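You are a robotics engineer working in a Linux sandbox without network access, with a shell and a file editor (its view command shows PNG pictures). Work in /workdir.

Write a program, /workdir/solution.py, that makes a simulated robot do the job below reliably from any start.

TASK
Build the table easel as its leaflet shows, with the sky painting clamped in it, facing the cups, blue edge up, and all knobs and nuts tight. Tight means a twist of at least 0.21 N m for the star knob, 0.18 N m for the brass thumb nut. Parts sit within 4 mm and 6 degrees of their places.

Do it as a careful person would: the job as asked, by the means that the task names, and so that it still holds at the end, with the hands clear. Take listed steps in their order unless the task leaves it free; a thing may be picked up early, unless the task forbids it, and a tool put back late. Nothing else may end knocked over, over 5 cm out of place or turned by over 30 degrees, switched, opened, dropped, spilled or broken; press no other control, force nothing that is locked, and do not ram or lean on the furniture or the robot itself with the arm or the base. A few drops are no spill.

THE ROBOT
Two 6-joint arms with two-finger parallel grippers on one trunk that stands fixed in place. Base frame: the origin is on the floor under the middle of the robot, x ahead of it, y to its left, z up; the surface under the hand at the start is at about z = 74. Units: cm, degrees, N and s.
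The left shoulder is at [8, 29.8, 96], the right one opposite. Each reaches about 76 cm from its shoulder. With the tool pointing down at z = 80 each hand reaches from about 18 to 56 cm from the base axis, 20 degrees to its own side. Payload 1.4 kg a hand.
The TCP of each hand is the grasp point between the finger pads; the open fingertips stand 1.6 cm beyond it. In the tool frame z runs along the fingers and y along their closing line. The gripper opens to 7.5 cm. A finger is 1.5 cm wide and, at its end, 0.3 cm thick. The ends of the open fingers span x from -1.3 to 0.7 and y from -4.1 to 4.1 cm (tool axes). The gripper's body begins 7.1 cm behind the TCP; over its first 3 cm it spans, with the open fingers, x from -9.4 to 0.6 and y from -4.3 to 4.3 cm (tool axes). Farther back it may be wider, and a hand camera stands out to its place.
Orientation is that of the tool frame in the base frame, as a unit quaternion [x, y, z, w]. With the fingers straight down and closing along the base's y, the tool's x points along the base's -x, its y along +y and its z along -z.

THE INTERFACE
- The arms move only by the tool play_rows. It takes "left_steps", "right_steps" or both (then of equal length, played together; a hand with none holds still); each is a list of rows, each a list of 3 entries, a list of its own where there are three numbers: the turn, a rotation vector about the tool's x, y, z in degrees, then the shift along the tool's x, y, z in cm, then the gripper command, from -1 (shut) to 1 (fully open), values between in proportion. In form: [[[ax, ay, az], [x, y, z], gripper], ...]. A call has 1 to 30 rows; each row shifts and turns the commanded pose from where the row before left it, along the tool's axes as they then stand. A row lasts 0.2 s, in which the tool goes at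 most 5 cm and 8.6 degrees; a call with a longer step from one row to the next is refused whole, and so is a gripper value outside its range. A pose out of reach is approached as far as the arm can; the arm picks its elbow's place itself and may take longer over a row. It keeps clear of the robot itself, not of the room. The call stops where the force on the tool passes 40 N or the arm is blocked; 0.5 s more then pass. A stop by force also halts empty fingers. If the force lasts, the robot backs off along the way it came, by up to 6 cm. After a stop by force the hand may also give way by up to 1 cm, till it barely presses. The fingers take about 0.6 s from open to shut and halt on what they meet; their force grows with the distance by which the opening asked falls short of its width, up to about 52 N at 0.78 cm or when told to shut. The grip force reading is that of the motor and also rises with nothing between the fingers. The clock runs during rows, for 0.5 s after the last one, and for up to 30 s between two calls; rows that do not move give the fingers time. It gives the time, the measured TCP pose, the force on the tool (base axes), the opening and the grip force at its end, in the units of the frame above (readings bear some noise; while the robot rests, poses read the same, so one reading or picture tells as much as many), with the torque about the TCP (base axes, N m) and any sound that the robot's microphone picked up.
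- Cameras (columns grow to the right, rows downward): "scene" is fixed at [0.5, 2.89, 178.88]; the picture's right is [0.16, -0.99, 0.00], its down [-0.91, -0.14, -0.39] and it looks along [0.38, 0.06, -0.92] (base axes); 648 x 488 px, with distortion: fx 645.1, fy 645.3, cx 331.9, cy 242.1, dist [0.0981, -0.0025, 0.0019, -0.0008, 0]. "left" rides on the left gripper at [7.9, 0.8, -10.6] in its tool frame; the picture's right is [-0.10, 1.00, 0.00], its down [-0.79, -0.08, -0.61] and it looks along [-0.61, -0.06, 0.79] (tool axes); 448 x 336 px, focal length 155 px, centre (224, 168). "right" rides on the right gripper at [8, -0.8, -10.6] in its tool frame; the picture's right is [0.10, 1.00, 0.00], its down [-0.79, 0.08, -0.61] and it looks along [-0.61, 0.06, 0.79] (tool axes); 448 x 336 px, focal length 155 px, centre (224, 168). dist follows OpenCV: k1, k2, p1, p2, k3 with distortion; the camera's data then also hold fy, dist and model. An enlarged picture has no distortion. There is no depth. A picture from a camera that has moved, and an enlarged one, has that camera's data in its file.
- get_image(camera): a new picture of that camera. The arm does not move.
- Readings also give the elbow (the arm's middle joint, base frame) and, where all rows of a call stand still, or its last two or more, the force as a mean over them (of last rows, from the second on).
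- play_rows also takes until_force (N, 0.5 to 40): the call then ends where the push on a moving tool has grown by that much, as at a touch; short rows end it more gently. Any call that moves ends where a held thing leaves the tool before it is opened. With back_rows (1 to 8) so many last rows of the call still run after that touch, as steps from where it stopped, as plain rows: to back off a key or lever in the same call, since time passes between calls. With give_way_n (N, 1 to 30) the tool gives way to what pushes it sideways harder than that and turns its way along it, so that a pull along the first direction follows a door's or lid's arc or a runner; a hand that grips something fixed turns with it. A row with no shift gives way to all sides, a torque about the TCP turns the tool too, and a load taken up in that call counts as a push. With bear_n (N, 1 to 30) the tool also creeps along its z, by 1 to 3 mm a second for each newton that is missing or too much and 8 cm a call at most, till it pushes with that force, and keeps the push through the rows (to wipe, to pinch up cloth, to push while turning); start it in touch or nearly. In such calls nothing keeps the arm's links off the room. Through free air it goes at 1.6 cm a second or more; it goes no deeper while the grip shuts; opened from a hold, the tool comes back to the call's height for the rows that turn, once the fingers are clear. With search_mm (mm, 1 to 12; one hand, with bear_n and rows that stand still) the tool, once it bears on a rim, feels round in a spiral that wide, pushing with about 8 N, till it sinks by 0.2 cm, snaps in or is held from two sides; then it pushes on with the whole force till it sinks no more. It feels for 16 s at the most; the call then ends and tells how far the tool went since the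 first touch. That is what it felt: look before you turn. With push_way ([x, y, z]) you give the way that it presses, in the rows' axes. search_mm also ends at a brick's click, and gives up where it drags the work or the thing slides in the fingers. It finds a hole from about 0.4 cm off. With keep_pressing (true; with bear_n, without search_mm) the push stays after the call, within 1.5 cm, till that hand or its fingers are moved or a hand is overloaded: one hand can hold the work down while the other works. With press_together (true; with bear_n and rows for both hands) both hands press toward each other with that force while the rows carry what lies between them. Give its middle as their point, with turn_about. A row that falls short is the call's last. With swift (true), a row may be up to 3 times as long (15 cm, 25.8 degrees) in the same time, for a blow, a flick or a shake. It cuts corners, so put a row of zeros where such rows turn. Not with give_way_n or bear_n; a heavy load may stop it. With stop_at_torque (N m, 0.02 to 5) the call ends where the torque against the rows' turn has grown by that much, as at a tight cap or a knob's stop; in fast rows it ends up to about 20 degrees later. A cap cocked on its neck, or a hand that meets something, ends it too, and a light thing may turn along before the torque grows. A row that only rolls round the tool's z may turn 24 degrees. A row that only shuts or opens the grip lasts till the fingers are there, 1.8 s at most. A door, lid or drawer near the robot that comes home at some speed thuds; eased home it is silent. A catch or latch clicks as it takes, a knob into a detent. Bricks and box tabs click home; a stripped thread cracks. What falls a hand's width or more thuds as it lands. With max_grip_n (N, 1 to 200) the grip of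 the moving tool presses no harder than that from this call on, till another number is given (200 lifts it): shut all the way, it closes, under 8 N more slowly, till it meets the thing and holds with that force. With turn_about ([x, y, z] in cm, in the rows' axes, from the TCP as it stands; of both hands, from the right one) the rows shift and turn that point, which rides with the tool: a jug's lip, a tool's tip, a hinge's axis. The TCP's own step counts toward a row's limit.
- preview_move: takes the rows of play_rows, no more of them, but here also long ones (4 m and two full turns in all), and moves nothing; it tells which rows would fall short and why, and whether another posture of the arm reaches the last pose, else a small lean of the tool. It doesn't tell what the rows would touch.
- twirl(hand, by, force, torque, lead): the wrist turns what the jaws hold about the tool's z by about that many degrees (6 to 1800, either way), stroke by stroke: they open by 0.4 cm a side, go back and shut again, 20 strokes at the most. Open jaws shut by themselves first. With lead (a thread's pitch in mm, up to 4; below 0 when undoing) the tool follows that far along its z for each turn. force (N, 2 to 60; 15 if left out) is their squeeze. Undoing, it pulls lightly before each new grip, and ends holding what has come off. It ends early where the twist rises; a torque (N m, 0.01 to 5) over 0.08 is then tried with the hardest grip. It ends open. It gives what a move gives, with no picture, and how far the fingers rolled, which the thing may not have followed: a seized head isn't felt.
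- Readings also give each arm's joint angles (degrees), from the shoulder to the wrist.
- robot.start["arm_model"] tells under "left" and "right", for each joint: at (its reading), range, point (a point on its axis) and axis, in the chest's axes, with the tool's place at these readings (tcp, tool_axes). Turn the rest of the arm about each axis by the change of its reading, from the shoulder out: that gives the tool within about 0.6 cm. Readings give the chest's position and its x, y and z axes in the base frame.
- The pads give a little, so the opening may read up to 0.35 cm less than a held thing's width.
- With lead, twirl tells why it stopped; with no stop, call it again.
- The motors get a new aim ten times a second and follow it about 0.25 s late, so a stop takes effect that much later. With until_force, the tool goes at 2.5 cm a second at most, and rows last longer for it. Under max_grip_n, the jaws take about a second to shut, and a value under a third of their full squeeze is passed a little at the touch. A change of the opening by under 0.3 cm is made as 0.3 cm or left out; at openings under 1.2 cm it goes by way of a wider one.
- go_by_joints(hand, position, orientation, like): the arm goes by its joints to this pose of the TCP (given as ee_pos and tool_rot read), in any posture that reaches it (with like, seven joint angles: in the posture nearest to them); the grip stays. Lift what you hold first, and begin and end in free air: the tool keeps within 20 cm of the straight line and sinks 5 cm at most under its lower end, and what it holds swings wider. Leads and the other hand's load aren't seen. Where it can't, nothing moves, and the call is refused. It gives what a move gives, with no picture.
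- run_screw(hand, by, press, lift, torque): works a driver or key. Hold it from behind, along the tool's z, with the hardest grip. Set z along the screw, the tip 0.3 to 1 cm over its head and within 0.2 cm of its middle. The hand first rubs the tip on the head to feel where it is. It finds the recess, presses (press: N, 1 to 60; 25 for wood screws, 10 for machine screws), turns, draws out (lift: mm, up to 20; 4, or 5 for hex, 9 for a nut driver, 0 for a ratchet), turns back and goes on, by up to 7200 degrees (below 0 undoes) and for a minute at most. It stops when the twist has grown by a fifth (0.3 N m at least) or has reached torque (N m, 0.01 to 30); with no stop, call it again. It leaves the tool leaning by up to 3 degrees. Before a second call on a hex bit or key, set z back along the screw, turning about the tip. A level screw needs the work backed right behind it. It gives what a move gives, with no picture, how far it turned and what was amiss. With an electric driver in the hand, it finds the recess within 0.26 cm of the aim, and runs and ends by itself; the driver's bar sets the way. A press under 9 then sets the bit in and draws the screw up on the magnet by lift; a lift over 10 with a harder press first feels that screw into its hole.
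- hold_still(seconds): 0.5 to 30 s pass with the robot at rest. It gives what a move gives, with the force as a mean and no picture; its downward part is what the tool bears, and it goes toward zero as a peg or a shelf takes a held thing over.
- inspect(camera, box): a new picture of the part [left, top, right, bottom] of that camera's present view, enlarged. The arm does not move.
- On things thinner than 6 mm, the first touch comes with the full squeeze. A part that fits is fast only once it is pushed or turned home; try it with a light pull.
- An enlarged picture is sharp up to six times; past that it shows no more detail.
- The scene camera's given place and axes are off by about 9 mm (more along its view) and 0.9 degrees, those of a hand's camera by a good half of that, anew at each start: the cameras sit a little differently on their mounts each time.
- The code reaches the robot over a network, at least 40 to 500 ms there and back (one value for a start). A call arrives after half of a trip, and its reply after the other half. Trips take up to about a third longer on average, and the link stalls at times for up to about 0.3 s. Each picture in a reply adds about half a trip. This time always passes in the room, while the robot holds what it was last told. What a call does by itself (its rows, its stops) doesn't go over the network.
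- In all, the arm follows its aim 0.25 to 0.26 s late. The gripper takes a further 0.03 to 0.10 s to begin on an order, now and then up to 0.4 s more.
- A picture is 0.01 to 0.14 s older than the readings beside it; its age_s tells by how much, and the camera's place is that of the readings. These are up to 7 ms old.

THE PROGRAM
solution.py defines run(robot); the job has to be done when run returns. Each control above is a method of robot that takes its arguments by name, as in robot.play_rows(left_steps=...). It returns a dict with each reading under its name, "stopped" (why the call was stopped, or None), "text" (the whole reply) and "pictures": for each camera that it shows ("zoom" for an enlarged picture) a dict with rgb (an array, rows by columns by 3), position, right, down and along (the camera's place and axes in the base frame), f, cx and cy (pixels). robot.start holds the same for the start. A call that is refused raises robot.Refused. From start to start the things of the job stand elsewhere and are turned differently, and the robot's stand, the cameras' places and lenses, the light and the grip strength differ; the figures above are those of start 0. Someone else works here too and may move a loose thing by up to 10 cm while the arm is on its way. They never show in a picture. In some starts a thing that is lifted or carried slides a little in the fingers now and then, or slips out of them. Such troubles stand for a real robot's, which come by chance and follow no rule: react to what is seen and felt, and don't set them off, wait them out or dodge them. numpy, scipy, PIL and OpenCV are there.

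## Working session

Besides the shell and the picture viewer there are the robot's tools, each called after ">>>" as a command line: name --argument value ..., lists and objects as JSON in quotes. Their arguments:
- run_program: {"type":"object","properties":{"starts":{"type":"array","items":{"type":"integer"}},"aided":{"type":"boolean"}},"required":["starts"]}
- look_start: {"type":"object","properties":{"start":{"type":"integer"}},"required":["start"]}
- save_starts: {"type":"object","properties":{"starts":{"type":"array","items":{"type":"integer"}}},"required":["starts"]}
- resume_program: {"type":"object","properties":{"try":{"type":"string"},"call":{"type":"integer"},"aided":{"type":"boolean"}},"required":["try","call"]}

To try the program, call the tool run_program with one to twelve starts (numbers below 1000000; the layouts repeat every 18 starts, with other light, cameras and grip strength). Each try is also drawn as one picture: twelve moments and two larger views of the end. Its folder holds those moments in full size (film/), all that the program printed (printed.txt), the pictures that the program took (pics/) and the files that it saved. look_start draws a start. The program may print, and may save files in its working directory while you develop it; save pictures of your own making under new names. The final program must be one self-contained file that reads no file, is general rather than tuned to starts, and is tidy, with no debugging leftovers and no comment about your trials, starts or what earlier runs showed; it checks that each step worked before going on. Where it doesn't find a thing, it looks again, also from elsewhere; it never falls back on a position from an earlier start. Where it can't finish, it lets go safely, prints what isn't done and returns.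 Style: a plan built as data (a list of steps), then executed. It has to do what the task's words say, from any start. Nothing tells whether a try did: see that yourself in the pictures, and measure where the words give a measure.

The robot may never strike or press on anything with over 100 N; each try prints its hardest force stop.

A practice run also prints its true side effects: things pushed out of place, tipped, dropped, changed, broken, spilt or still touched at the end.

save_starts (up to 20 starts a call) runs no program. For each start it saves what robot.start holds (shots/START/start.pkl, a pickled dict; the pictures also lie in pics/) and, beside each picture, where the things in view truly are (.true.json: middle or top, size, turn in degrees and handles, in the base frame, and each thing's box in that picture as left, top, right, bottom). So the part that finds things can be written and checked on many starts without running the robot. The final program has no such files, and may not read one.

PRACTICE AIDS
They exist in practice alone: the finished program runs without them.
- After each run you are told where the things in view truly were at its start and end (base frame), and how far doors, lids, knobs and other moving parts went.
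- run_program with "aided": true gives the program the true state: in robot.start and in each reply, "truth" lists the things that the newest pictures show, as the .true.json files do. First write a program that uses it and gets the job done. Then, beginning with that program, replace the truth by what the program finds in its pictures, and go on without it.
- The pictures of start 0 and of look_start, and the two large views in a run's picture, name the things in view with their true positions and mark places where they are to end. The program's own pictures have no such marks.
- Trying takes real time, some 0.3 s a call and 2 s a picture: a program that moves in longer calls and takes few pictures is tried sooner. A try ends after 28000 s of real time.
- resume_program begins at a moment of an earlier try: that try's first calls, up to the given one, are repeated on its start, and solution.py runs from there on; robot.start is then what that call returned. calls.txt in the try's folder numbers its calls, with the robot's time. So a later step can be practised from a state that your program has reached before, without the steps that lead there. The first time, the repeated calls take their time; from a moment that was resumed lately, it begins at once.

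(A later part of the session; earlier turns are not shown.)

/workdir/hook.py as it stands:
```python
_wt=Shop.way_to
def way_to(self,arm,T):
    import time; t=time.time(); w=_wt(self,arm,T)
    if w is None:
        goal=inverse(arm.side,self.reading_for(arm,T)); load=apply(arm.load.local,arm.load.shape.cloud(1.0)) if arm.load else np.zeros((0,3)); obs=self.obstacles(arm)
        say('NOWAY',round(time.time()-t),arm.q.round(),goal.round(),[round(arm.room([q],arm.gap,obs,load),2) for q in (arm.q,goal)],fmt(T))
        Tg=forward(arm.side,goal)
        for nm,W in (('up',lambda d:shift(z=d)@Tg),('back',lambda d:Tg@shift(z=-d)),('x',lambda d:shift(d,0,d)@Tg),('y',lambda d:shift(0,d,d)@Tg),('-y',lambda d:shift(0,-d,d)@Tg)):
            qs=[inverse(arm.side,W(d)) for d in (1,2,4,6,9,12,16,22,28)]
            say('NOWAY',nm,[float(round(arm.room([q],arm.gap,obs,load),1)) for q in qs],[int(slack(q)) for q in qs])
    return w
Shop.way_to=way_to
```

```bash
cat /tmp/bash_jobs.1000/f6e7092ab696/stdout | cut -c1-220 | head -120; cat /tmp/bash_jobs.1000/f6e7092ab696/stderr | head
```

```text
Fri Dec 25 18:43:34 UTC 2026
== 0 112s sim 1530 pics 381 calls 550
 429 #167 shift base left 0 [36. 14. 74.] [  0.   0. -70.]
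 667 #240 choose peg 7.5 left 2
 695 #248 NOWAY 5 [ 30.  32. 106.  62.  -0.   0.] [-54.  16. 161. -34.  65.  50.] [2.98, np.float64(0.63)] [31.63 17.73 81.53] [-1
 695 #248 TROUBLE mount there is no free way for the left arm
 695 #248 choose peg 7.4 left -1
 695 #248 NOWAY 5 [ 30.  32. 106.  62.  -0.   0.] [-54.  16. 161. -34.  65.  50.] [2.98, np.float64(0.63)] [31.63 17.73 81.53] [-1
 695 #248 TROUBLE mount there is no free way for the left arm
 723 #255 choose peg 7.4 left -1
1434 #525 choose cup 7.9 left 6
== 1 62s sim 1438 pics 356 calls 529
 427 #162 shift base right 1 [40.  2. 74.] [  0.   0. -60.]
== 2 56s sim 1298 pics 341 calls 483
 360 #145 shift base left 0 [38. 22. 74.] [  0.   0. -50.]
 549 #200 choose peg 8.7 left 7
== 3 131s sim 1744 pics 417 calls 627
 206 #81 sweep knob right 15 [ 71.59 -11.99  74.3 ] [ 0.  0. 50.] [-4.1  3.5  0. ]
 300 #111 sweep knob left 14 [65.93  2.35 74.3 ] [  0.   0. -30.] [-2.7 -4.7  0. ]
 599 #220 sweep nut right 15 [66.89  3.69 74.3 ] [ 0.  0. 10.] [ 1.3 -7.3  0. ]
 652 #236 sweep nut right 15 [ 72.05 -10.65  74.3 ] [ 0.  0. 45.] [-8.1  8.1  0. ]
 747 #267 shift base left 0 [38. 14. 74.] [  0.   0. -50.]
== 4 104s sim 1457 pics 364 calls 535
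 468 #178 shift base left 0 [40. 10. 74.] [  0.   0. -70.]
 668 #236 choose peg 10.4 left 1
== 5 97s sim 1421 pics 356 calls 523
 368 #146 shift base left 1 [36.  6. 74.] [  0.   0. -50.]
== 6 102s sim 1491 pics 367 calls 543
 359 #145 touch clamp right [62.09 -4.59 77.25] [-136.3   78.7  -17.5] [[-0.0, 0.0, 0.0], [-4.5, 0.0, 0.0]]
 387 #153 shift base left 0 [36.  4. 74.] [  0.   0. -60.]
== 7 64s sim 1399 pics 361 calls 522
 379 #151 touch rail left [17.05 -3.43 76.07] [-110.2 -110.2   63.9] [[0.0, 0.0, 0.0], [4.5, 0.0, 0.0]]
 397 #157 shift base left 0 [36. 20. 74.] [  0.   0. -50.]
 649 #239 choose peg 8.9 left 7
== 8 97s sim 1319 pics 349 calls 490
 392 #156 shift base left 0 [40. 20. 74.] [  0.   0. -50.]
 562 #208 choose peg 10.7 left 7
== 9 100s sim 1427 pics 351 calls 516
 377 #149 shift base left 0 [40. 10. 74.] [  -0.   -0. -120.]
 641 #223 NOWAY 10 [ 68.  62.  65.  30. -49.  79.] [-90.   0.  82.  75.  -0.  -0.] [1.66, 2.98] [  6.   -60.77 107.91] [114.6 114.
== 10 99s sim 1463 pics 356 calls 532
 404 #161 shift base right 0 [36.  8. 74.] [  0.   0. -50.]
== 11 173s sim 1697 pics 407 calls 598
 435 #166 touch rail right [ 17.06 -10.45  75.94] [  76.4 -132.4  -48.2] [[0.0, -0.0, 0.0], [4.8, -2.7, 0.0]]
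 451 #171 OWN right 0.21 [ 17.1 -10.4  76.7]
 455 #172 OWN right 0.21 [ 17.1 -10.4  75.9]
 525 #197 shift base left 0 [36.  4. 74.] [  0.   0. -70.]
 836 #287 choose peg 7.2 left 2
1610 #577 NOWAY 7 [ 62.  24. 131. -25.  -9.  -8.] [-90.   0.  82.  75.  -0.  -0.] [np.float64(1.03), 2.98] [  6.   -60.77 107.91] 
1615 #578 NOWAY 6 [ 62.  24. 131. -25.  -9.  -8.] [-90.   0.  82.  75.  -0.  -0.] [np.float64(1.03), 2.98] [  6.   -60.77 107.91] 
1615 #578 TROUBLE mount there is no free way for the right arm
== 12 94s sim 1453 pics 379 calls 543
 446 #178 shift base left 0 [40. 14. 74.] [  0.   0. -50.]
== 13 90s sim 1459 pics 353 calls 527
 373 #149 shift base left 1 [36.  2. 74.] [  0.   0. -60.]
 607 #219 choose peg 10.6 left 7
== 14 94s sim 1436 pics 356 calls 527
 366 #146 shift base left 0 [38.  4. 74.] [  0.   0. -60.]
== 15 103s sim 1440 pics 361 calls 531
 422 #163 shift base left 1 [40.  0. 74.] [  0.   0. -80.]
1342 #505 NOWAY 5 [ -1.  15. 138. -15.   1.   1.] [ 59.  34. 108.   7. -30. -41.] [2.98, 1.05] [34.46  6.13 80.42] [-12.  137.6   
1342 #505 TROUBLE mount there is no free way for the right arm
== 16 100s sim 1422 pics 365 calls 533
 396 #158 shift base left 0 [38. 18. 74.] [  0.   0. -50.]
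 645 #237 choose peg 9.3 left 7
1345 #514 NOWAY 6 [ 68.  48.  81.  13. -18. -22.] [-90.   0.  82.  75.  -0.  -0.] [np.float64(0.91), 2.98] [  6.   -60.77 107.91] 
== 17 103s sim 1473 pics 369 calls 538
 463 #182 shift base left 1 [36. 16. 74.] [  0.   0. -60.]

real	15m35.160s
user	29m29.631s
sys	0m5.173s
```

```bash
cd /workdir; ls; cat mk.sh; wc -l src/*.py; cat src/z_run.py; cat dbg.py wrap.py
```

```text
__pycache__
all21.sh
allfake.sh
bak
bench1.py
bench2.py
bench3.py
dbg.py
dev.py
dimfit.py
dims.py
e1.py
e2.py
e3.py
e4.py
e44.py
e45.py
e46.py
e5.py
e6.py
e7.py
e8.py
ed1.py
ed10.py
ed11.py
ed12.py
ed13.py
ed2.py
ed3.py
ed4.py
ed5.py
ed6.py
ed7.py
ed8.py
ed9.py
ent.py
exp1.py
exp10.py
exp2.py
exp3.py
exp4.py
exp5.py
exp6.py
exp7.py
exp8.py
exp9.py
exp_collect.py
exp_fing.py
exp_plat.py
exp_shape.py
exp_zoom.py
fake.py
fuzz.sh
hook.py
lg.sh
mk.sh
mon.sh
mont.py
pics
replay.py
runs
shots
solution.py
src
start0
sub.py
surv.py
t1.py
t10.py
t11.py
t12.py
t13.py
t14.py
t15.py
t16.py
t17.py
t18.py
t19.py
t2.py
t20.py
t21.py
t22.py
t23.py
t24.py
t25.py
t26.py
t27.py
t28.py
t29.py
t3.py
t30.py
t31.py
t32.py
t33.py
t34.py
t35.py
t36.py
t37.py
t38.py
t39.py
t4.py
t40.py
t41.py
t42.py
t43.py
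t44.py
t45.py
t46.py
t47.py
t48.py
t49.py
t5.py
t50.py
t51.py
t52.py
t53.py
t54.py
t55.py
t56.py
t57.py
t58.py
t59.py
t6.py
t60.py
t61.py
t62.py
t63.py
t64.py
t7.py
t8.py
t9.py
tmp
top.py
tr.py
v004.jpg
v005.jpg
v006.jpg
v007.jpg
v008.jpg
v009.jpg
v010.jpg
wrap.py
#!/bin/bash
cd /workdir; { cat src/[a-y]_*.py dbg.py src/z_run.py; echo; echo "$1"; cat wrap.py; } > solution.py; python -m py_compile solution.py
   160 src/a_geom.py
   142 src/b_shape.py
    88 src/c_parts.py
   228 src/d_view.py
   178 src/e_arm.py
    77 src/f_plan.py
   188 src/g_find.py
   270 src/h_shop.py
   148 src/i_scout.py
   177 src/j_grasp.py
   332 src/k_carry.py
   483 src/l_build.py
    55 src/z_run.py
  2526 total


# ---------------------------------------------------------------- the plan

UPPER_WORKS = ["right upright", "left upright", "right peg", "left peg", "ledge", "painting", "top clamp", "head rail",
               "left nut", "right nut", "left cup", "right cup"]
PLAN = [
    ("survey",),
    ("mount", "foot beam"),
    ("mount", "left knob"), ("tighten", "left knob"),
    ("mount", "right knob"), ("tighten", "right knob"),
    ("gather",), ("face_easel", UPPER_WORKS), ("gather",), ("lay_ready", UPPER_WORKS),
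    ("mount", "right upright"), ("mount", "left upright"),
    ("mount", "right peg"), ("mount", "left peg"),
    ("mount", "ledge"),
    ("mount", "painting"),
    ("mount", "top clamp"),
    ("mount", "head rail"),
    ("mount", "left nut"), ("tighten", "left nut"),
    ("mount", "right nut"), ("tighten", "right nut"),
    ("mount", "left cup"), ("mount", "right cup"),
    ("stand_clear",),
]
WORK = ("mount", "tighten")
TRIES = 8


def attempt(builder, step):
    """Carry out one step of the plan, with some new tries; returns what kept it from being done, if anything."""
    trouble = None
    for k in range(TRIES):
        try:
            if isinstance(trouble, Lost):
                builder.find_again(trouble.body)
            elif k % 3 == 2:
                builder.look_round()
            getattr(builder, step[0])(*step[1:])
            return None
        except (Trouble, ValueError, builder.robot.Refused) as error:
            trouble = error
            note("TROUBLE", step[0], error)
    return trouble


def run(robot):
    builder = begin(robot)
    for k, step in enumerate(PLAN):
        if not checkpoint(builder, k, step):
            continue
        trouble = attempt(builder, step)
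        if trouble:
            attempt(builder, PLAN[-1])
            print("Stopped, because %s. Not done: %s." % (trouble, "; ".join(" ".join(step) for step in PLAN[k:] if step[0] in WORK)))
            return
    print("The easel is built.")
import pickle, time as _time, traceback
_LOG = open("log.txt", "w"); _N = [0]; _T0 = _time.time(); _NOW = [0]
np.set_printoptions(precision=2, suppress=True, linewidth=200)
def say(*a):
    print("%4.0f #%d" % (_NOW[0], _C[0]), *a, file=_LOG, flush=True)
def _draw(view, bodies, screens):
    im = view.rgb.copy()
    for b in bodies:
        P, D = view.visible(b, screens)
        if len(P) == 0: continue
        U, N, _, Q = view.normals(b.T, P, D); o, w = view.edges_near(U, N, 2)
        for u, oo, ww in zip(U, o, w):
            cv2.circle(im, (int(u[0] * 16), int(u[1] * 16)), 10, (0, 255, 255) if ww > 0 and abs(oo) < 1 else (255, 0, 0), -1, cv2.LINE_AA, 4)
    return im
def note(what, *a):
    if what == "play":
        side, n, options, r = a; _NOW[0] = r["time"]
        extra = " | ".join(l for l in r["text"].split("\n") if l and not l.startswith(("time", "left_", "right_", "chest", "truth", "left joints", "right joints")))[:300]
        say("  play", side[0], n, options or "", np.array(r[side + "_ee_pos"]), "F", r[side + "_wrist_force"], "M", r[side + "_torque"], "gap", r[side + "_finger_gap"], extra)
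    elif what == "study":
        views, shares, shop = a; _N[0] += 1
        say("  study", _N[0], " ".join("%s %.2f/%d" % (b.kind, s, n) for b, (s, n) in shares.items()))
        scr = shop.screens(); ims = [_draw(v, list(shares), scr) for v in views]
        h = max(i.shape[0] for i in ims)
        cv2.imwrite("v%03d.jpg" % _N[0], np.hstack([np.pad(i, ((0, h - len(i)), (0, 0), (0, 0))) for i in ims])[..., ::-1])
    elif what != "try":
        say(what, *a)
NAMES = {'easel base': 'base', 'foot beam': 'beam', 'star knob': 'knob', 'easel upright': 'upright', 'ledge peg': 'peg', 'canvas ledge': 'ledge', 'sky painting': 'painting', 'top clamp': 'clamp', 'head rail': 'rail', 'brass thumb nut': 'nut', 'dipper cup': 'cup'}
def truth_pose(t):
    T = on_table(t['centre'][0], t['centre'][1], t['yaw'])
    if t['name'] == 'easel upright': T = T @ shift(0, -13.1, .9) @ turn(X, -90)
    if t['name'] == 'sky painting': T = T @ shift(z=.8)
    return T
def fmt(T):
    return "%s %s" % (T[:3, 3].round(2), np.degrees(log3(T[:3, :3])).round(1))
class Rec:
    """logs replies so that a run can be replayed offline"""
    def __init__(self, robot):
        self.robot, self.start, self.Refused = robot, robot.start, robot.Refused
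        self.f = open("replies.pkl", "wb"); self.save("start", {}, robot.start)
    def save(self, name, k, r):
        r = dict(r); r["pictures"] = {c: dict(p, rgb=cv2.imencode(".png", p["rgb"])[1]) for c, p in (r.get("pictures") or {}).items()}
        pickle.dump((name, k, r), self.f); self.f.flush()
    def __getattr__(self, name):
        def call(**k):
            r = getattr(self.robot, name)(**k); self.save(name, k, r); _C[0] += 1; return r
        return call
_C = [0]
import sys, types, os
def _expose():
    m = sys.modules.setdefault(__name__, types.ModuleType(__name__)); m.__dict__.update(globals())
class _P(pickle.Pickler):
    def persistent_id(self, o):
        if isinstance(o, Shape):
            return next((k for k, s in SHAPES.items() if s is o), None)
        return "robot" if isinstance(o, Rec) else None
    def reducer_override(self, o):
        if isinstance(o, type) and globals().get(o.__name__) is o: return (eval, ("__import__('builtins')._G[%r]" % o.__name__,))
        return NotImplemented
RESUME = None; UPTO = 99
def checkpoint(w, k, step):
    if RESUME and k < RESUME[1] or k > UPTO: return False
    _P(open("state_%s.pkl" % k, "wb")).dump((_C[0], w)); say("STEP", k, *step[:1], step[1] if len(step) > 1 and isinstance(step[1], str) else "", "cpu %.0f real %.0f" % (_time.process_time(), _time.time() - _T0))
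    return True
def begin(robot):
    return restore(robot, "/workdir/runs/%s/state_%d.pkl" % RESUME) if RESUME else Builder(Rec(robot))
def restore(robot, path):
    import builtins; builtins._G = globals()
    rec = Rec(robot)
    class U(pickle.Unpickler):
        def persistent_load(self, k): return rec if k == "robot" else SHAPES[k]
    _C[0], w = U(open(path, "rb")).load()
    upgrade(w)
    return w
def truths(w, kind):
    return [(t["centre"], t["yaw"], t["tilt"]) for t in w.reply.get("truth", []) if NAMES.get(t["name"]) in (kind, "base")]
def which(g):
    return next((h.grasps.index(g) for h in HANDLING.values() if g in h.grasps), -1)
def upgrade(w):
    if not hasattr(w, "holder"):
        p = w.parts[7]; w.holder = Body("holder", HOLDER, np.eye(4), p); w.fixtures.append(w.holder)
        if p.parent or abs(p.T[2, 3] - TABLE - 0.8) > 0.2: w.holder.parent = None; w.holder.local = shift(0, 0, 0)
    return w
_run = run
def run(robot):
    try: _run(robot)
    except Exception: say(traceback.format_exc()); print(traceback.format_exc()[-400:])
    say("END cpu %.0f real %.0f" % (_time.process_time(), _time.time() - _T0))
```

```bash
cd /workdir; cat allfake.sh; rm -f hook.py; grep -n hook fake.py; ./mk.sh; cp -r src bak/src_1900; wc solution.py; ps aux | grep -c "fake.py"
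```

```text
export OMP_NUM_THREADS=1; cd /workdir; L="${@:-0 1 2 3 4 5 6 7 8 9 10 11 12 13 14 15 16 17}"; echo $L | tr ' ' '\n' | xargs -P 2 -I{} sh -c 'python fake.py {} > tmp/f{}.txt 2>&1'; for s in $L; do cat tmp/f$s.txt | uniq -f2 | head -${N:-12}; done
67:    if os.path.exists('/workdir/hook.py'): exec(open('/workdir/hook.py').read(),G)
  2616  17183 136490 solution.py
1
```

>>> run_program --starts '[188,191,193,194,180,187,183,189]' --aided true

```text
start 188: the program ran to its end; ended at 2375 s after 1247 calls; force stops 0; side effects: none; picture: runs/045_start188/film.png
truly, at the start (base frame, cm): easel base middle [42.3, 16.6, 77.5], turned -85.0 degrees; foot beam middle [27.9, 18.0, 75.8], turned -96.0 degrees; easel upright middle [46.7, 32.9, 74.9], turned -92.0 degrees; ledge peg middle [61.1, 26.7, 76.4], turned 99.0 degrees; dipper cup middle [31.9, -22.8, 75.7], turned -101.0 degrees; easel upright middle [40.6, 38.2, 74.9], turned -90.0 degrees; ledge peg middle [51.7, 49.9, 76.4], turned -171.0 degrees; dipper cup middle [35.7, -14.7, 75.7], turned -110.0 degrees; canvas ledge middle [36.8, 44.9, 76.0], turned -6.0 degrees; sky painting middle [54.8, -14.8, 81.3], turned -70.0 degrees; top clamp middle [44.5, -10.5, 75.1], turned -90.0 degrees; head rail middle [27.3, -7.9, 74.6], turned -100.0 degrees; star knob middle [35.2, -2.0, 74.7], turned 19.0 degrees; brass thumb nut middle [59.9, 13.8, 74.7], turned -42.0 degrees; star knob middle [65.2, 1.6, 74.7], turned 113.0 degrees; brass thumb nut middle [56.4, 1.9, 74.7], turned 8.0 degrees
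truly, at the end (base frame, cm): easel base middle [41.0, 13.8, 77.5], turned -58.0 degrees; foot beam middle [44.1, 15.9, 77.8], turned -58.0 degrees; easel upright middle [46.7, 11.6, 89.1], turned -58.0 degrees; ledge peg middle [40.8, 19.7, 81.2], turned -55.0 degrees; dipper cup middle [41.4, 5.8, 76.7], turned -10.0 degrees; easel upright middle [41.4, 20.0, 89.1], turned -57.0 degrees; ledge peg middle [46.1, 11.2, 81.2], turned 125.0 degrees; dipper cup middle [33.9, 17.6, 76.7], turned -15.0 degrees; canvas ledge middle [43.2, 15.2, 83.8], turned -58.0 degrees; sky painting middle [42.3, 14.7, 90.5], turned -58.0 degrees; top clamp middle [43.2, 15.3, 97.5], turned -58.0 degrees; head rail middle [44.0, 15.8, 100.4], turned -58.0 degrees; star knob middle [38.8, 24.3, 80.3], turned 55.0 degrees; brass thumb nut middle [41.3, 20.0, 101.7], turned -172.0 degrees; star knob middle [49.5, 7.4, 80.3], turned 133.0 degrees; brass thumb nut middle [46.7, 11.6, 101.7], turned -67.0 degrees
The easel is built.

start 191: the program ran to its end; ended at 2579 s after 1366 calls; force stops 0; side effects: none; picture: runs/045_start191/film.png
truly, at the start (base frame, cm): easel base middle [30.1, 7.1, 77.5], turned -88.0 degrees; foot beam middle [18.1, 13.2, 75.8], turned -88.0 degrees; easel upright middle [30.6, 28.0, 74.9], turned -90.0 degrees; ledge peg middle [44.3, 10.9, 76.4], turned 152.0 degrees; dipper cup middle [29.1, -30.4, 75.7], turned 78.0 degrees; easel upright middle [34.4, 35.2, 74.9], turned -90.0 degrees; ledge peg middle [53.9, 12.7, 76.4], turned -56.0 degrees; dipper cup middle [18.8, -25.9, 75.7], turned 119.0 degrees; canvas ledge middle [29.7, 43.2, 76.0], turned -167.0 degrees; sky painting middle [47.8, -16.6, 81.3], turned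 -75.0 degrees; top clamp middle [35.9, -17.3, 75.1], turned -81.0 degrees; head rail middle [18.4, -11.8, 74.6], turned -96.0 degrees; star knob middle [50.8, 2.1, 74.7], turned 147.0 degrees; brass thumb nut middle [54.0, 22.0, 74.7], turned 130.0 degrees; star knob middle [42.1, 4.4, 74.7], turned -112.0 degrees; brass thumb nut middle [23.9, -13.7, 74.7], turned -141.0 degrees
truly, at the end (base frame, cm): easel base middle [38.6, 4.8, 77.5], turned -39.0 degrees; foot beam middle [41.0, 7.7, 77.8], turned 141.0 degrees; easel upright middle [44.8, 4.5, 89.1], turned -39.0 degrees; ledge peg middle [36.6, 10.3, 81.2], turned 142.0 degrees; dipper cup middle [41.5, -2.7, 76.7], turned -171.0 degrees; easel upright middle [37.1, 10.8, 89.1], turned -39.0 degrees; ledge peg middle [44.4, 4.0, 81.2], turned 144.0 degrees; dipper cup middle [30.6, 6.3, 76.7], turned 108.0 degrees; canvas ledge middle [40.3, 6.8, 83.8], turned -39.0 degrees; sky painting middle [39.8, 6.0, 90.5], turned -40.0 degrees; top clamp middle [40.3, 6.8, 97.5], turned -39.0 degrees; head rail middle [41.0, 7.6, 100.4], turned 141.0 degrees; star knob middle [48.7, 1.4, 80.3], turned 164.0 degrees; brass thumb nut middle [44.8, 4.5, 101.7], turned 87.0 degrees; star knob middle [33.2, 14.0, 80.3], turned -91.0 degrees; brass thumb nut middle [37.1, 10.7, 101.7], turned -107.0 degrees
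The easel is built.

start 193: the program ran to its end; ended at 2492 s after 1191 calls; force stops 0; side effects: none; picture: runs/045_start193/film.png
truly, at the start (base frame, cm): easel base middle [40.5, 3.2, 77.5], turned -96.0 degrees; foot beam middle [25.8, 5.8, 75.8], turned -88.0 degrees; easel upright middle [42.6, 22.2, 74.9], turned -93.0 degrees; ledge peg middle [63.2, -3.1, 76.4], turned 52.0 degrees; dipper cup middle [27.7, -27.8, 75.7], turned 9.0 degrees; easel upright middle [39.0, 27.7, 74.9], turned -88.0 degrees; ledge peg middle [60.7, 30.0, 76.4], turned 107.0 degrees; dipper cup middle [39.1, -22.4, 75.7], turned 67.0 degrees; canvas ledge middle [35.5, 38.0, 76.0], turned 9.0 degrees; sky painting middle [56.0, -22.4, 81.3], turned -86.0 degrees; top clamp middle [46.7, -23.7, 75.1], turned -88.0 degrees; head rail middle [27.0, -14.9, 74.6], turned -96.0 degrees; star knob middle [34.5, -30.2, 74.7], turned -179.0 degrees; brass thumb nut middle [58.0, -3.1, 74.7], turned 117.0 degrees; star knob middle [52.7, -4.0, 74.7], turned 20.0 degrees; brass thumb nut middle [68.4, -13.4, 74.7], turned -25.0 degrees
truly, at the end (base frame, cm): easel base middle [35.8, 1.9, 77.5], turned -61.0 degrees; foot beam middle [39.1, 3.7, 77.8], turned -61.0 degrees; dipper cup middle [29.0, 6.1, 76.7], turned -163.0 degrees; dipper cup middle [35.7, -6.2, 76.7], turned 82.0 degrees; canvas ledge middle [38.0, 3.1, 83.8], turned -61.0 degrees; sky painting middle [37.3, 2.3, 90.5], turned -61.0 degrees; top clamp middle [38.1, 3.1, 97.5], turned -61.0 degrees; head rail middle [38.9, 3.6, 100.4], turned -61.0 degrees; star knob middle [43.9, -5.0, 80.3], turned -61.0 degrees; brass thumb nut middle [36.5, 7.9, 101.7], turned 108.0 degrees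; star knob middle [34.2, 12.4, 80.3], turned 51.0 degrees; brass thumb nut middle [41.3, -0.8, 101.7], turned 12.0 degrees; long stretcher bar middle [27.5, -74.0, 75.7], turned 90.0 degrees
The easel is built.

start 194: the program ran to its end; ended at 2502 s after 1275 calls; force stops 0; side effects: none; picture: runs/045_start194/film.png
truly, at the start (base frame, cm): easel base middle [36.2, 4.0, 77.5], turned -91.0 degrees; foot beam middle [23.4, 8.2, 75.8], turned -83.0 degrees; easel upright middle [38.1, 23.5, 74.9], turned -91.0 degrees; ledge peg middle [53.3, 32.5, 76.4], turned 65.0 degrees; dipper cup middle [35.2, -35.5, 75.7], turned -162.0 degrees; easel upright middle [34.8, 28.2, 74.9], turned -93.0 degrees; ledge peg middle [48.7, 17.8, 76.4], turned 34.0 degrees; dipper cup middle [29.6, -19.8, 75.7], turned -89.0 degrees; canvas ledge middle [30.7, 38.4, 76.0], turned 171.0 degrees; sky painting middle [52.2, -23.6, 81.3], turned -68.0 degrees; top clamp middle [39.5, -22.6, 75.1], turned -83.0 degrees; head rail middle [21.0, -20.2, 74.6], turned -81.0 degrees; star knob middle [23.7, -8.6, 74.7], turned 84.0 degrees; brass thumb nut middle [54.5, -2.6, 74.7], turned 177.0 degrees; star knob middle [56.8, -7.9, 74.7], turned 134.0 degrees; brass thumb nut middle [47.1, 33.4, 74.7], turned 10.0 degrees
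truly, at the end (base frame, cm): easel base middle [36.4, 5.9, 77.5], turned -50.0 degrees; foot beam middle [39.3, 8.4, 77.8], turned -50.0 degrees; easel upright middle [36.0, 12.2, 89.1], turned -50.0 degrees; dipper cup middle [37.9, -2.0, 76.7], turned -64.0 degrees; dipper cup middle [29.0, 8.8, 76.7], turned -124.0 degrees; canvas ledge middle [38.4, 7.6, 83.8], turned -50.0 degrees; sky painting middle [37.7, 6.9, 90.5], turned -50.0 degrees; top clamp middle [38.4, 7.6, 97.5], turned -50.0 degrees; head rail middle [39.1, 8.3, 100.4], turned -51.0 degrees; star knob middle [32.9, 16.0, 80.3], turned 103.0 degrees; brass thumb nut middle [42.3, 4.4, 101.7], turned 165.0 degrees; brass thumb nut middle [35.9, 12.1, 101.7], turned -45.0 degrees; long stretcher bar middle [22.5, -74.0, 75.7], turned 90.0 degrees; short stretcher bar middle [30.5, -48.5, 75.7], turned -90.0 degrees; short stretcher bar middle [30.5, -41.5, 75.7], turned 90.0 degrees
The easel is built.

start 180: the program ran to its end; ended at 2859 s after 1284 calls; force stops 0; side effects: none; picture: runs/045_start180/film.png
truly, at the start (base frame, cm): easel base middle [33.2, 14.8, 77.5], turned -94.0 degrees; foot beam middle [17.6, 14.1, 75.8], turned -91.0 degrees; easel upright middle [28.0, 32.2, 74.9], turned -88.0 degrees; ledge peg middle [22.4, 20.0, 76.4], turned 104.0 degrees; dipper cup middle [17.8, -2.4, 75.7], turned -95.0 degrees; easel upright middle [28.3, 37.6, 74.9], turned -85.0 degrees; ledge peg middle [22.4, 24.3, 76.4], turned -16.0 degrees; dipper cup middle [59.1, -2.0, 75.7], turned 117.0 degrees; canvas ledge middle [29.2, 48.8, 76.0], turned -168.0 degrees; sky painting middle [44.1, -16.2, 81.3], turned -86.0 degrees; top clamp middle [32.9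, -9.6, 75.1], turned -87.0 degrees; head rail middle [23.8, -7.6, 74.6], turned 86.0 degrees; star knob middle [27.3, -26.1, 74.7], turned 91.0 degrees; brass thumb nut middle [46.2, 35.2, 74.7], turned 81.0 degrees; star knob middle [33.3, -25.3, 74.7], turned 0.0 degrees; brass thumb nut middle [49.8, 8.3, 74.7], turned -87.0 degrees
truly, at the end (base frame, cm): easel base middle [40.1, 9.8, 77.5], turned -50.0 degrees; foot beam middle [42.8, 12.2, 77.8], turned -50.0 degrees; dipper cup middle [41.6, 1.9, 76.7], turned 125.0 degrees; easel upright middle [39.5, 16.0, 89.1], turned -50.0 degrees; dipper cup middle [32.5, 12.6, 76.7], turned 127.0 degrees; canvas ledge middle [41.9, 11.5, 83.8], turned -50.0 degrees; sky painting middle [41.2, 10.7, 90.5], turned -49.0 degrees; top clamp middle [41.9, 11.5, 97.5], turned -50.0 degrees; head rail middle [42.7, 12.2, 100.4], turned 131.0 degrees; star knob middle [49.4, 4.6, 80.3], turned -18.0 degrees; brass thumb nut middle [45.9, 8.3, 101.7], turned 43.0 degrees; star knob middle [36.5, 19.9, 80.3], turned 99.0 degrees; brass thumb nut middle [39.4, 15.9, 101.7], turned -128.0 degrees; long stretcher bar middle [17.5, -64.0, 75.7], turned 90.0 degrees; short stretcher bar middle [25.5, -38.5, 75.7], turned -90.0 degrees
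The easel is built.

start 187: the program ran to its end; ended at 2436 s after 1281 calls; force stops 0; side effects: none; picture: runs/045_start187/film.png
truly, at the start (base frame, cm): easel base middle [30.4, 21.2, 77.5], turned -87.0 degrees; foot beam middle [17.4, 21.0, 75.8], turned -91.0 degrees; easel upright middle [32.1, 37.8, 74.9], turned -86.0 degrees; ledge peg middle [47.6, 7.1, 76.4], turned 139.0 degrees; dipper cup middle [20.0, -16.2, 75.7], turned -152.0 degrees; easel upright middle [30.4, 42.9, 74.9], turned -89.0 degrees; ledge peg middle [50.9, 11.1, 76.4], turned 45.0 degrees; dipper cup middle [32.9, -20.3, 75.7], turned -25.0 degrees; canvas ledge middle [27.9, 51.8, 76.0], turned 18.0 degrees; sky painting middle [43.8, -5.5, 81.3], turned -91.0 degrees; top clamp middle [33.9, -2.5, 75.1], turned -86.0 degrees; head rail middle [17.8, -3.4, 74.6], turned -98.0 degrees; star knob middle [24.1, -0.8, 74.7], turned 79.0 degrees; brass thumb nut middle [50.6, 37.7, 74.7], turned 54.0 degrees; star knob middle [25.4, -9.0, 74.7], turned -179.0 degrees; brass thumb nut middle [50.8, -6.7, 74.7], turned 33.0 degrees
truly, at the end (base frame, cm): easel base middle [34.6, 15.9, 77.5], turned -49.0 degrees; foot beam middle [37.2, 18.3, 77.8], turned -49.0 degrees; easel upright middle [33.9, 22.0, 89.1], turned -49.0 degrees; dipper cup middle [36.3, 8.0, 76.7], turned 38.0 degrees; easel upright middle [40.5, 14.5, 89.1], turned -49.0 degrees; dipper cup middle [27.0, 18.5, 76.7], turned 72.0 degrees; canvas ledge middle [36.4, 17.5, 83.8], turned -49.0 degrees; sky painting middle [35.7, 16.8, 90.5], turned -49.0 degrees; top clamp middle [36.3, 17.6, 97.5], turned -49.0 degrees; head rail middle [37.1, 18.2, 100.4], turned -48.0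 degrees; star knob middle [30.8, 25.8, 80.3], turned 155.0 degrees; brass thumb nut middle [40.4, 14.5, 101.7], turned 30.0 degrees; star knob middle [44.0, 10.8, 80.3], turned -134.0 degrees; brass thumb nut middle [33.8, 22.0, 101.7], turned 27.0 degrees; long stretcher bar middle [17.5, -59.0, 75.7], turned 90.0 degrees; canvas key middle [23.7, -85.1, 75.9], turned -180.0 degrees
The easel is built.

start 183: the program ran to its end; ended at 1047 s after 443 calls; force stops 0; side effects: easel head is still touched; picture: runs/045_start183/film.png
truly, at the start (base frame, cm): easel base middle [43.7, 15.0, 77.5], turned -90.0 degrees; foot beam middle [29.6, 14.6, 75.8], turned 91.0 degrees; easel upright middle [36.9, 31.7, 74.9], turned -95.0 degrees; ledge peg middle [58.3, 33.9, 76.4], turned 149.0 degrees; dipper cup middle [36.8, -21.5, 75.7], turned -90.0 degrees; easel upright middle [39.2, 37.0, 74.9], turned -88.0 degrees; ledge peg middle [59.3, 9.6, 76.4], turned 129.0 degrees; dipper cup middle [43.2, -25.8, 75.7], turned 169.0 degrees; canvas ledge middle [47.9, 44.6, 76.0], turned -5.0 degrees; sky painting middle [54.5, -11.1, 81.3], turned -95.0 degrees; top clamp middle [45.6, -8.3, 75.1], turned -93.0 degrees; head rail middle [27.2, -7.5, 74.6], turned -101.0 degrees; star knob middle [38.3, -12.4, 74.7], turned 127.0 degrees; brass thumb nut middle [34.6, -1.3, 74.7], turned 0.0 degrees; star knob middle [72.3, -5.6, 74.7], turned 130.0 degrees; brass thumb nut middle [72.3, 2.1, 74.7], turned -176.0 degrees
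truly, at the end (base frame, cm): easel base middle [44.5, 15.4, 77.5], turned -91.0 degrees; foot beam middle [48.2, 15.4, 77.8], turned 90.0 degrees; easel upright middle [36.9, 31.7, 74.9], turned -95.0 degrees; ledge peg middle [58.3, 33.9, 76.4], turned 149.0 degrees; dipper cup middle [36.8, -21.5, 75.7], turned -90.0 degrees; easel upright middle [39.2, 37.0, 74.9], turned -88.0 degrees; ledge peg middle [59.3, 9.6, 76.4], turned 129.0 degrees; dipper cup middle [43.2, -25.8, 75.7], turned 169.0 degrees; canvas ledge middle [47.9, 44.6, 76.0], turned -5.0 degrees; sky painting middle [27.2, 5.9, 80.5], turned -120.0 degrees; top clamp middle [45.6, -8.3, 75.1], turned -93.0 degrees; head rail middle [66.8, 4.2, 77.3], turned -170.0 degrees; star knob middle [48.4, 25.4, 80.3], turned 155.0 degrees; brass thumb nut middle [34.6, -1.3, 74.7], turned 0.0 degrees; star knob middle [48.2, 5.4, 80.3], turned 67.0 degrees; brass thumb nut middle [72.3, 2.1, 74.7], turned -176.0 degrees
[1:])
    ~~~~~~~~~~~~~~~~~~~~~~~~~^^^^^^^^^^^
  File "solution.py", line 2170, in face_easel
    move, blockers = self.plan_place([SEATS[name] for name in names], stuck)
                     ~~~~~~~~~~~~~~~^^^^^^^^^^^^^^^^^^^^^^^^^^^^^^^^^^^^^^^^
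  File "solution.py", line 2112, in plan_place
    parts = [next(parts[seat.kind]) for seat in seats]
             ~~~~^^^^^^^^^^^^^^^^^^
StopIteration

start 189: the program ran to its end; ended at 2673 s after 1316 calls; force stops 0; side effects: none; picture: runs/045_start189/film.png
truly, at the start (base frame, cm): easel base middle [44.1, 16.3, 77.5], turned -88.0 degrees; foot beam middle [26.5, 17.3, 75.8], turned -86.0 degrees; easel upright middle [40.6, 33.0, 74.9], turned -90.0 degrees; ledge peg middle [32.1, 15.0, 76.4], turned 45.0 degrees; dipper cup middle [26.2, -19.7, 75.7], turned -12.0 degrees; easel upright middle [40.1, 36.8, 74.9], turned -92.0 degrees; ledge peg middle [58.9, -1.5, 76.4], turned -20.0 degrees; dipper cup middle [37.7, -21.5, 75.7], turned 152.0 degrees; canvas ledge middle [38.3, 48.4, 76.0], turned 11.0 degrees; sky painting middle [67.2, -7.0, 81.3], turned -117.0 degrees; top clamp middle [48.9, -10.1, 75.1], turned -71.0 degrees; head rail middle [27.8, -8.7, 74.6], turned -95.0 degrees; star knob middle [39.3, -2.3, 74.7], turned 93.0 degrees; brass thumb nut middle [56.7, 3.9, 74.7], turned 119.0 degrees; star knob middle [60.2, -20.2, 74.7], turned -136.0 degrees; brass thumb nut middle [56.8, 37.5, 74.7], turned 68.0 degrees
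truly, at the end (base frame, cm): easel base middle [40.5, 7.9, 77.5], turned -129.0 degrees; foot beam middle [43.4, 5.4, 77.8], turned -129.0 degrees; easel upright middle [46.6, 9.3, 89.1], turned -128.0 degrees; ledge peg middle [39.7, 2.0, 81.2], turned -130.0 degrees; dipper cup middle [33.1, 4.9, 76.7], turned 25.0 degrees; easel upright middle [40.3, 1.5, 89.1], turned -130.0 degrees; ledge peg middle [45.9, 9.8, 81.2], turned 53.0 degrees; dipper cup middle [41.9, 15.7, 76.7], turned 174.0 degrees; canvas ledge middle [42.5, 6.1, 83.8], turned -129.0 degrees; sky painting middle [41.9, 6.8, 90.5], turned -130.0 degrees; top clamp middle [42.6, 6.1, 97.5], turned -129.0 degrees; head rail middle [43.4, 5.5, 100.4], turned -130.0 degrees; star knob middle [49.7, 13.2, 80.3], turned -168.0 degrees; brass thumb nut middle [40.2, 1.6, 101.7], turned 106.0 degrees; star knob middle [37.1, -2.3, 80.3], turned -133.0 degrees; brass thumb nut middle [46.5, 9.3, 101.7], turned 11.0 degrees
The easel is built.
```

```bash
cd /workdir; grep -v study runs/045_start183/log.txt | grep -v "  play" | cut -c1-230 | tail -70
```

```text
 467 #197 turned 2191 156 out 0.06 dragged 0.6 stopped in row 5 (left hand): the torque grew by the amount asked; the [0.27 0.06 0.13] [-0.3  0.4 -1. ] [44.01 15.88 74.  ] [ -0.   -0.  -91.7]
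 479 #204 turned 2193 2 out 0.05 dragged 1.0 stopped in row 4 (left hand): the torque grew by the amount asked; the [0.07 0.34 0.11] [-0.3  0.  -1.1] [43.97 15.93 74.  ] [ -0.   -0.  -92.7]
 479 #204 tight left knob [([43.9, 15.9, 77.5], -93.0, 0), ([48.2, 25.6, 80.3], 152.0, 0), ([72.3, -5.6, 74.7], 130.0, 0)]
 481 #205 STEP 4 mount right knob cpu 70 real 628
 481 #205 shift painting right 8 [27.  6. 74.] [  -0.   -0. -120.]
 521 #214 align [ 0.42 -0.06  0.14] [ 0.1 -0.2  0.1]
 535 #220 lifted [-0.2   0.01  0.06] [ 0.2  0.5 -0. ]
 551 #225 align [0.01 0.13 0.12] [ 0.1 -0.4  0.5]
 558 #229 sweep knob right 15 [ 70.43 -11.34  74.3 ] [ 0.  0. 40.] [-7.3  8.7  0. ]
 575 #236 align [0.09 0.17 0.04] [-0.5  0.3 -0. ]
 586 #241 lifted [ 0.03  0.02 -0.04] [-0.  -0.1 -0. ]
 601 #248 seek knob 0.4583333333333333 0.7931034482758621
 601 #248 align [ 0.4  -0.35 -0.34] [-0.2 -0.1 -0.2]
 611 #253 align [0.21 0.05 0.05] [-0.1  0.3  0. ]
 650 #265 align [0.  0.1 0. ] [ 0.3 -0.8 -0.3]
 664 #278 again knob 1.08 [65.14  3.14 74.  ] [0. 0. 0.] [65.16  3.25 74.  ] [ 0.  0. -0.]
 664 #278 choose knob 4.4 left 3
 686 #286 align [ 0.11  0.07 -0.02] [-0.2 -0.   0. ]
 700 #293 lifted [ 0.17 -0.01 -0.12] [ 0.1  0.1 -0. ]
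 707 #297 seen 3.1 [-0.1  -0.05  3.1 ] [0.2 0.4 0.5] [43.77 15.89 74.  ] [ -0.  -0. -93.]
 718 #303 seen 1.67 [-0.13 -0.01  1.67] [-0.1 -0.1 -0. ] [43.77 15.88 74.  ] [ -0.  -0. -93.]
 718 #303 align [ 0.16 -0.   -0.04] [ 0.1 -0.1 -0.1]
 728 #309 seen 1.95 [ 0.15 -0.    1.95] [ 0.3 -0.2  0.1] [43.76 15.87 74.  ] [ -0.  -0. -93.]
 728 #309 align [-0.24 -0.01 -0.03] [-0.2 -0.2  0.2]
 741 #313 entry [0. 0.] 0.44999999999999996 0.7018879967666151 [ 0.22 -0.05  0.7 ] [-0.1 -0.3  0.2]
 741 #316 seen 0.79 [0.25 0.01 0.79] [-0.1 -0.1  0.4] [43.71 15.9  74.  ] [ -0.   -0.  -93.1]
 747 #321 seated right knob [-0.04  0.    0.86] [-0.3  0.1 45. ] 0.8524590163934426 0.839622641509434 [([43.9, 15.9, 77.5], -93.0, 0), ([48.2, 25.7, 80.3], 152.0, 0), ([47.1, 5.7, 81.1], 96.0, 0)]
 747 #321 STEP 5 tighten right knob cpu 97 real 845
 747 #321 stroke left [-0.08  0.    1.93] [  0. 165.   0.] 510.0 340.0
 766 #329 align [ 0.06 -0.06  0.05] [ 0.   0.  -0.1]
 778 #334 turned 170 170 out 0.81 dragged -0.3 None [ 0.   -0.03 -0.1 ] [0.7 0.1 0.3] [43.7  15.93 74.  ] [ -0.   -0.  -92.8]
 788 #339 turned 339 170 out 0.76 dragged -0.1 None [-0.04 -0.09 -0.23] [0.6 0.3 0.5] [43.73 15.92 74.  ] [ -0.   -0.  -92.7]
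 805 #346 turned 509 170 out 0.71 dragged -0.1 None [-0.02 -0.23 -0.2 ] [0.7 0.4 0.1] [43.73 15.94 74.  ] [ -0.   -0.  -92.6]
 824 #354 turned 679 170 out 0.65 dragged -0.4 None [ 0.03  0.09 -0.16] [0.7 0.3 0.9] [43.79 15.85 74.  ] [ -0.   -0.  -92.2]
 841 #361 turned 848 170 out 0.60 dragged -0.8 None [ 0.04  0.07 -0.23] [0.7 0.  0.9] [43.96 15.77 74.  ] [ -0.   -0.  -91.4]
 858 #368 turned 1018 170 out 0.54 dragged -0.1 None [-0.13  0.12 -0.15] [0.7 0.3 0.5] [43.96 15.69 74.  ] [ -0.   -0.  -91.3]
 871 #374 turned 1188 169 out 0.47 dragged -0.7 None [-0.03  0.13 -0.16] [0.7 0.2 0.8] [44.09 15.6  74.  ] [ -0.   -0.  -90.6]
 888 #381 turned 1357 170 out 0.41 dragged -1.1 None [-0.08  0.39 -0.31] [1.  0.1 1.4] [44.31 15.44 74.  ] [  0.    0.  -89.5]
 904 #388 turned 1527 169 out 0.35 dragged -0.1 None [0.   0.17 0.02] [0.1 0.  0.3] [44.33 15.43 74.  ] [  0.    0.  -89.4]
 918 #394 turned 1696 170 out 0.28 dragged -0.2 None [-0.14  0.13 -0.18] [0.1 0.1 0.4] [44.37 15.4  74.  ] [  0.    0.  -89.2]
 937 #401 turned 1866 170 out 0.23 dragged 0.1 None [-0.08 -0.05 -0.06] [0.3 0.  0. ] [44.31 15.41 74.  ] [  0.    0.  -89.2]
 953 #407 turned 2036 170 out 0.17 dragged 0.1 None [-0.03  0.14 -0.11] [-0.   0.1  0.3] [44.32 15.42 74.  ] [  0.    0.  -89.3]
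 975 #414 turned 2190 155 out 0.13 dragged 1.1 stopped in row 4 (left hand): the torque grew by the amount asked; the [-0.06 -0.09 -0.21] [-0.1  0.3 -0.6] [44.28 15.51 74.  ] [ -0.   -0.  -90.4]
 987 #421 turned 2190 0 out 0.13 dragged 0.0 stopped in row 3 (left hand): the torque grew by the amount asked; the [ 0.1  -0.16 -0.17] [0.2 0.2 0.1] [44.28 15.54 74.  ] [ -0.   -0.  -90.4]
 987 #421 tight right knob [([44.5, 15.4, 77.5], -91.0, 0), ([48.4, 25.4, 80.3], 155.0, 0), ([48.2, 5.4, 80.3], 67.0, 0)]
 990 #422 STEP 6 gather  cpu 102 real 1013
 990 #422 sweep nut right 15 [66.64  4.1  74.3 ] [ 0.  0. 10.] [ 1.3 -7.3  0. ]
1011 #428 align [ 0.03  0.01 -0.04] [-0.2  0.   0. ]
1019 #432 lifted [0.04 0.02 0.05] [-0. -0. -0.]
1037 #440 align [0.19 0.13 0.05] [0.  0.2 0.1]
1046 #443 TROUBLE gather the right hand falls short
1046 #443 STEP 7 face_easel  cpu 108 real 1063
1046 #443 Traceback (most recent call last):
  File "solution.py", line 2614, in run
    try: _run(robot)
         ~~~~^^^^^^^
  File "solution.py", line 2604, in run
    trouble = attempt(builder, step)
  File "solution.py", line 2591, in attempt
    getattr(builder, step[0])(*step[1:])
    ~~~~~~~~~~~~~~~~~~~~~~~~~^^^^^^^^^^^
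  File "solution.py", line 2170, in face_easel
    move, blockers = self.plan_place([SEATS[name] for name in names], stuck)
                     ~~~~~~~~~~~~~~~^^^^^^^^^^^^^^^^^^^^^^^^^^^^^^^^^^^^^^^^
  File "solution.py", line 2112, in plan_place
    parts = [next(parts[seat.kind]) for seat in seats]
             ~~~~^^^^^^^^^^^^^^^^^^
StopIteration

1046 #443 END cpu 108 real 1064
```

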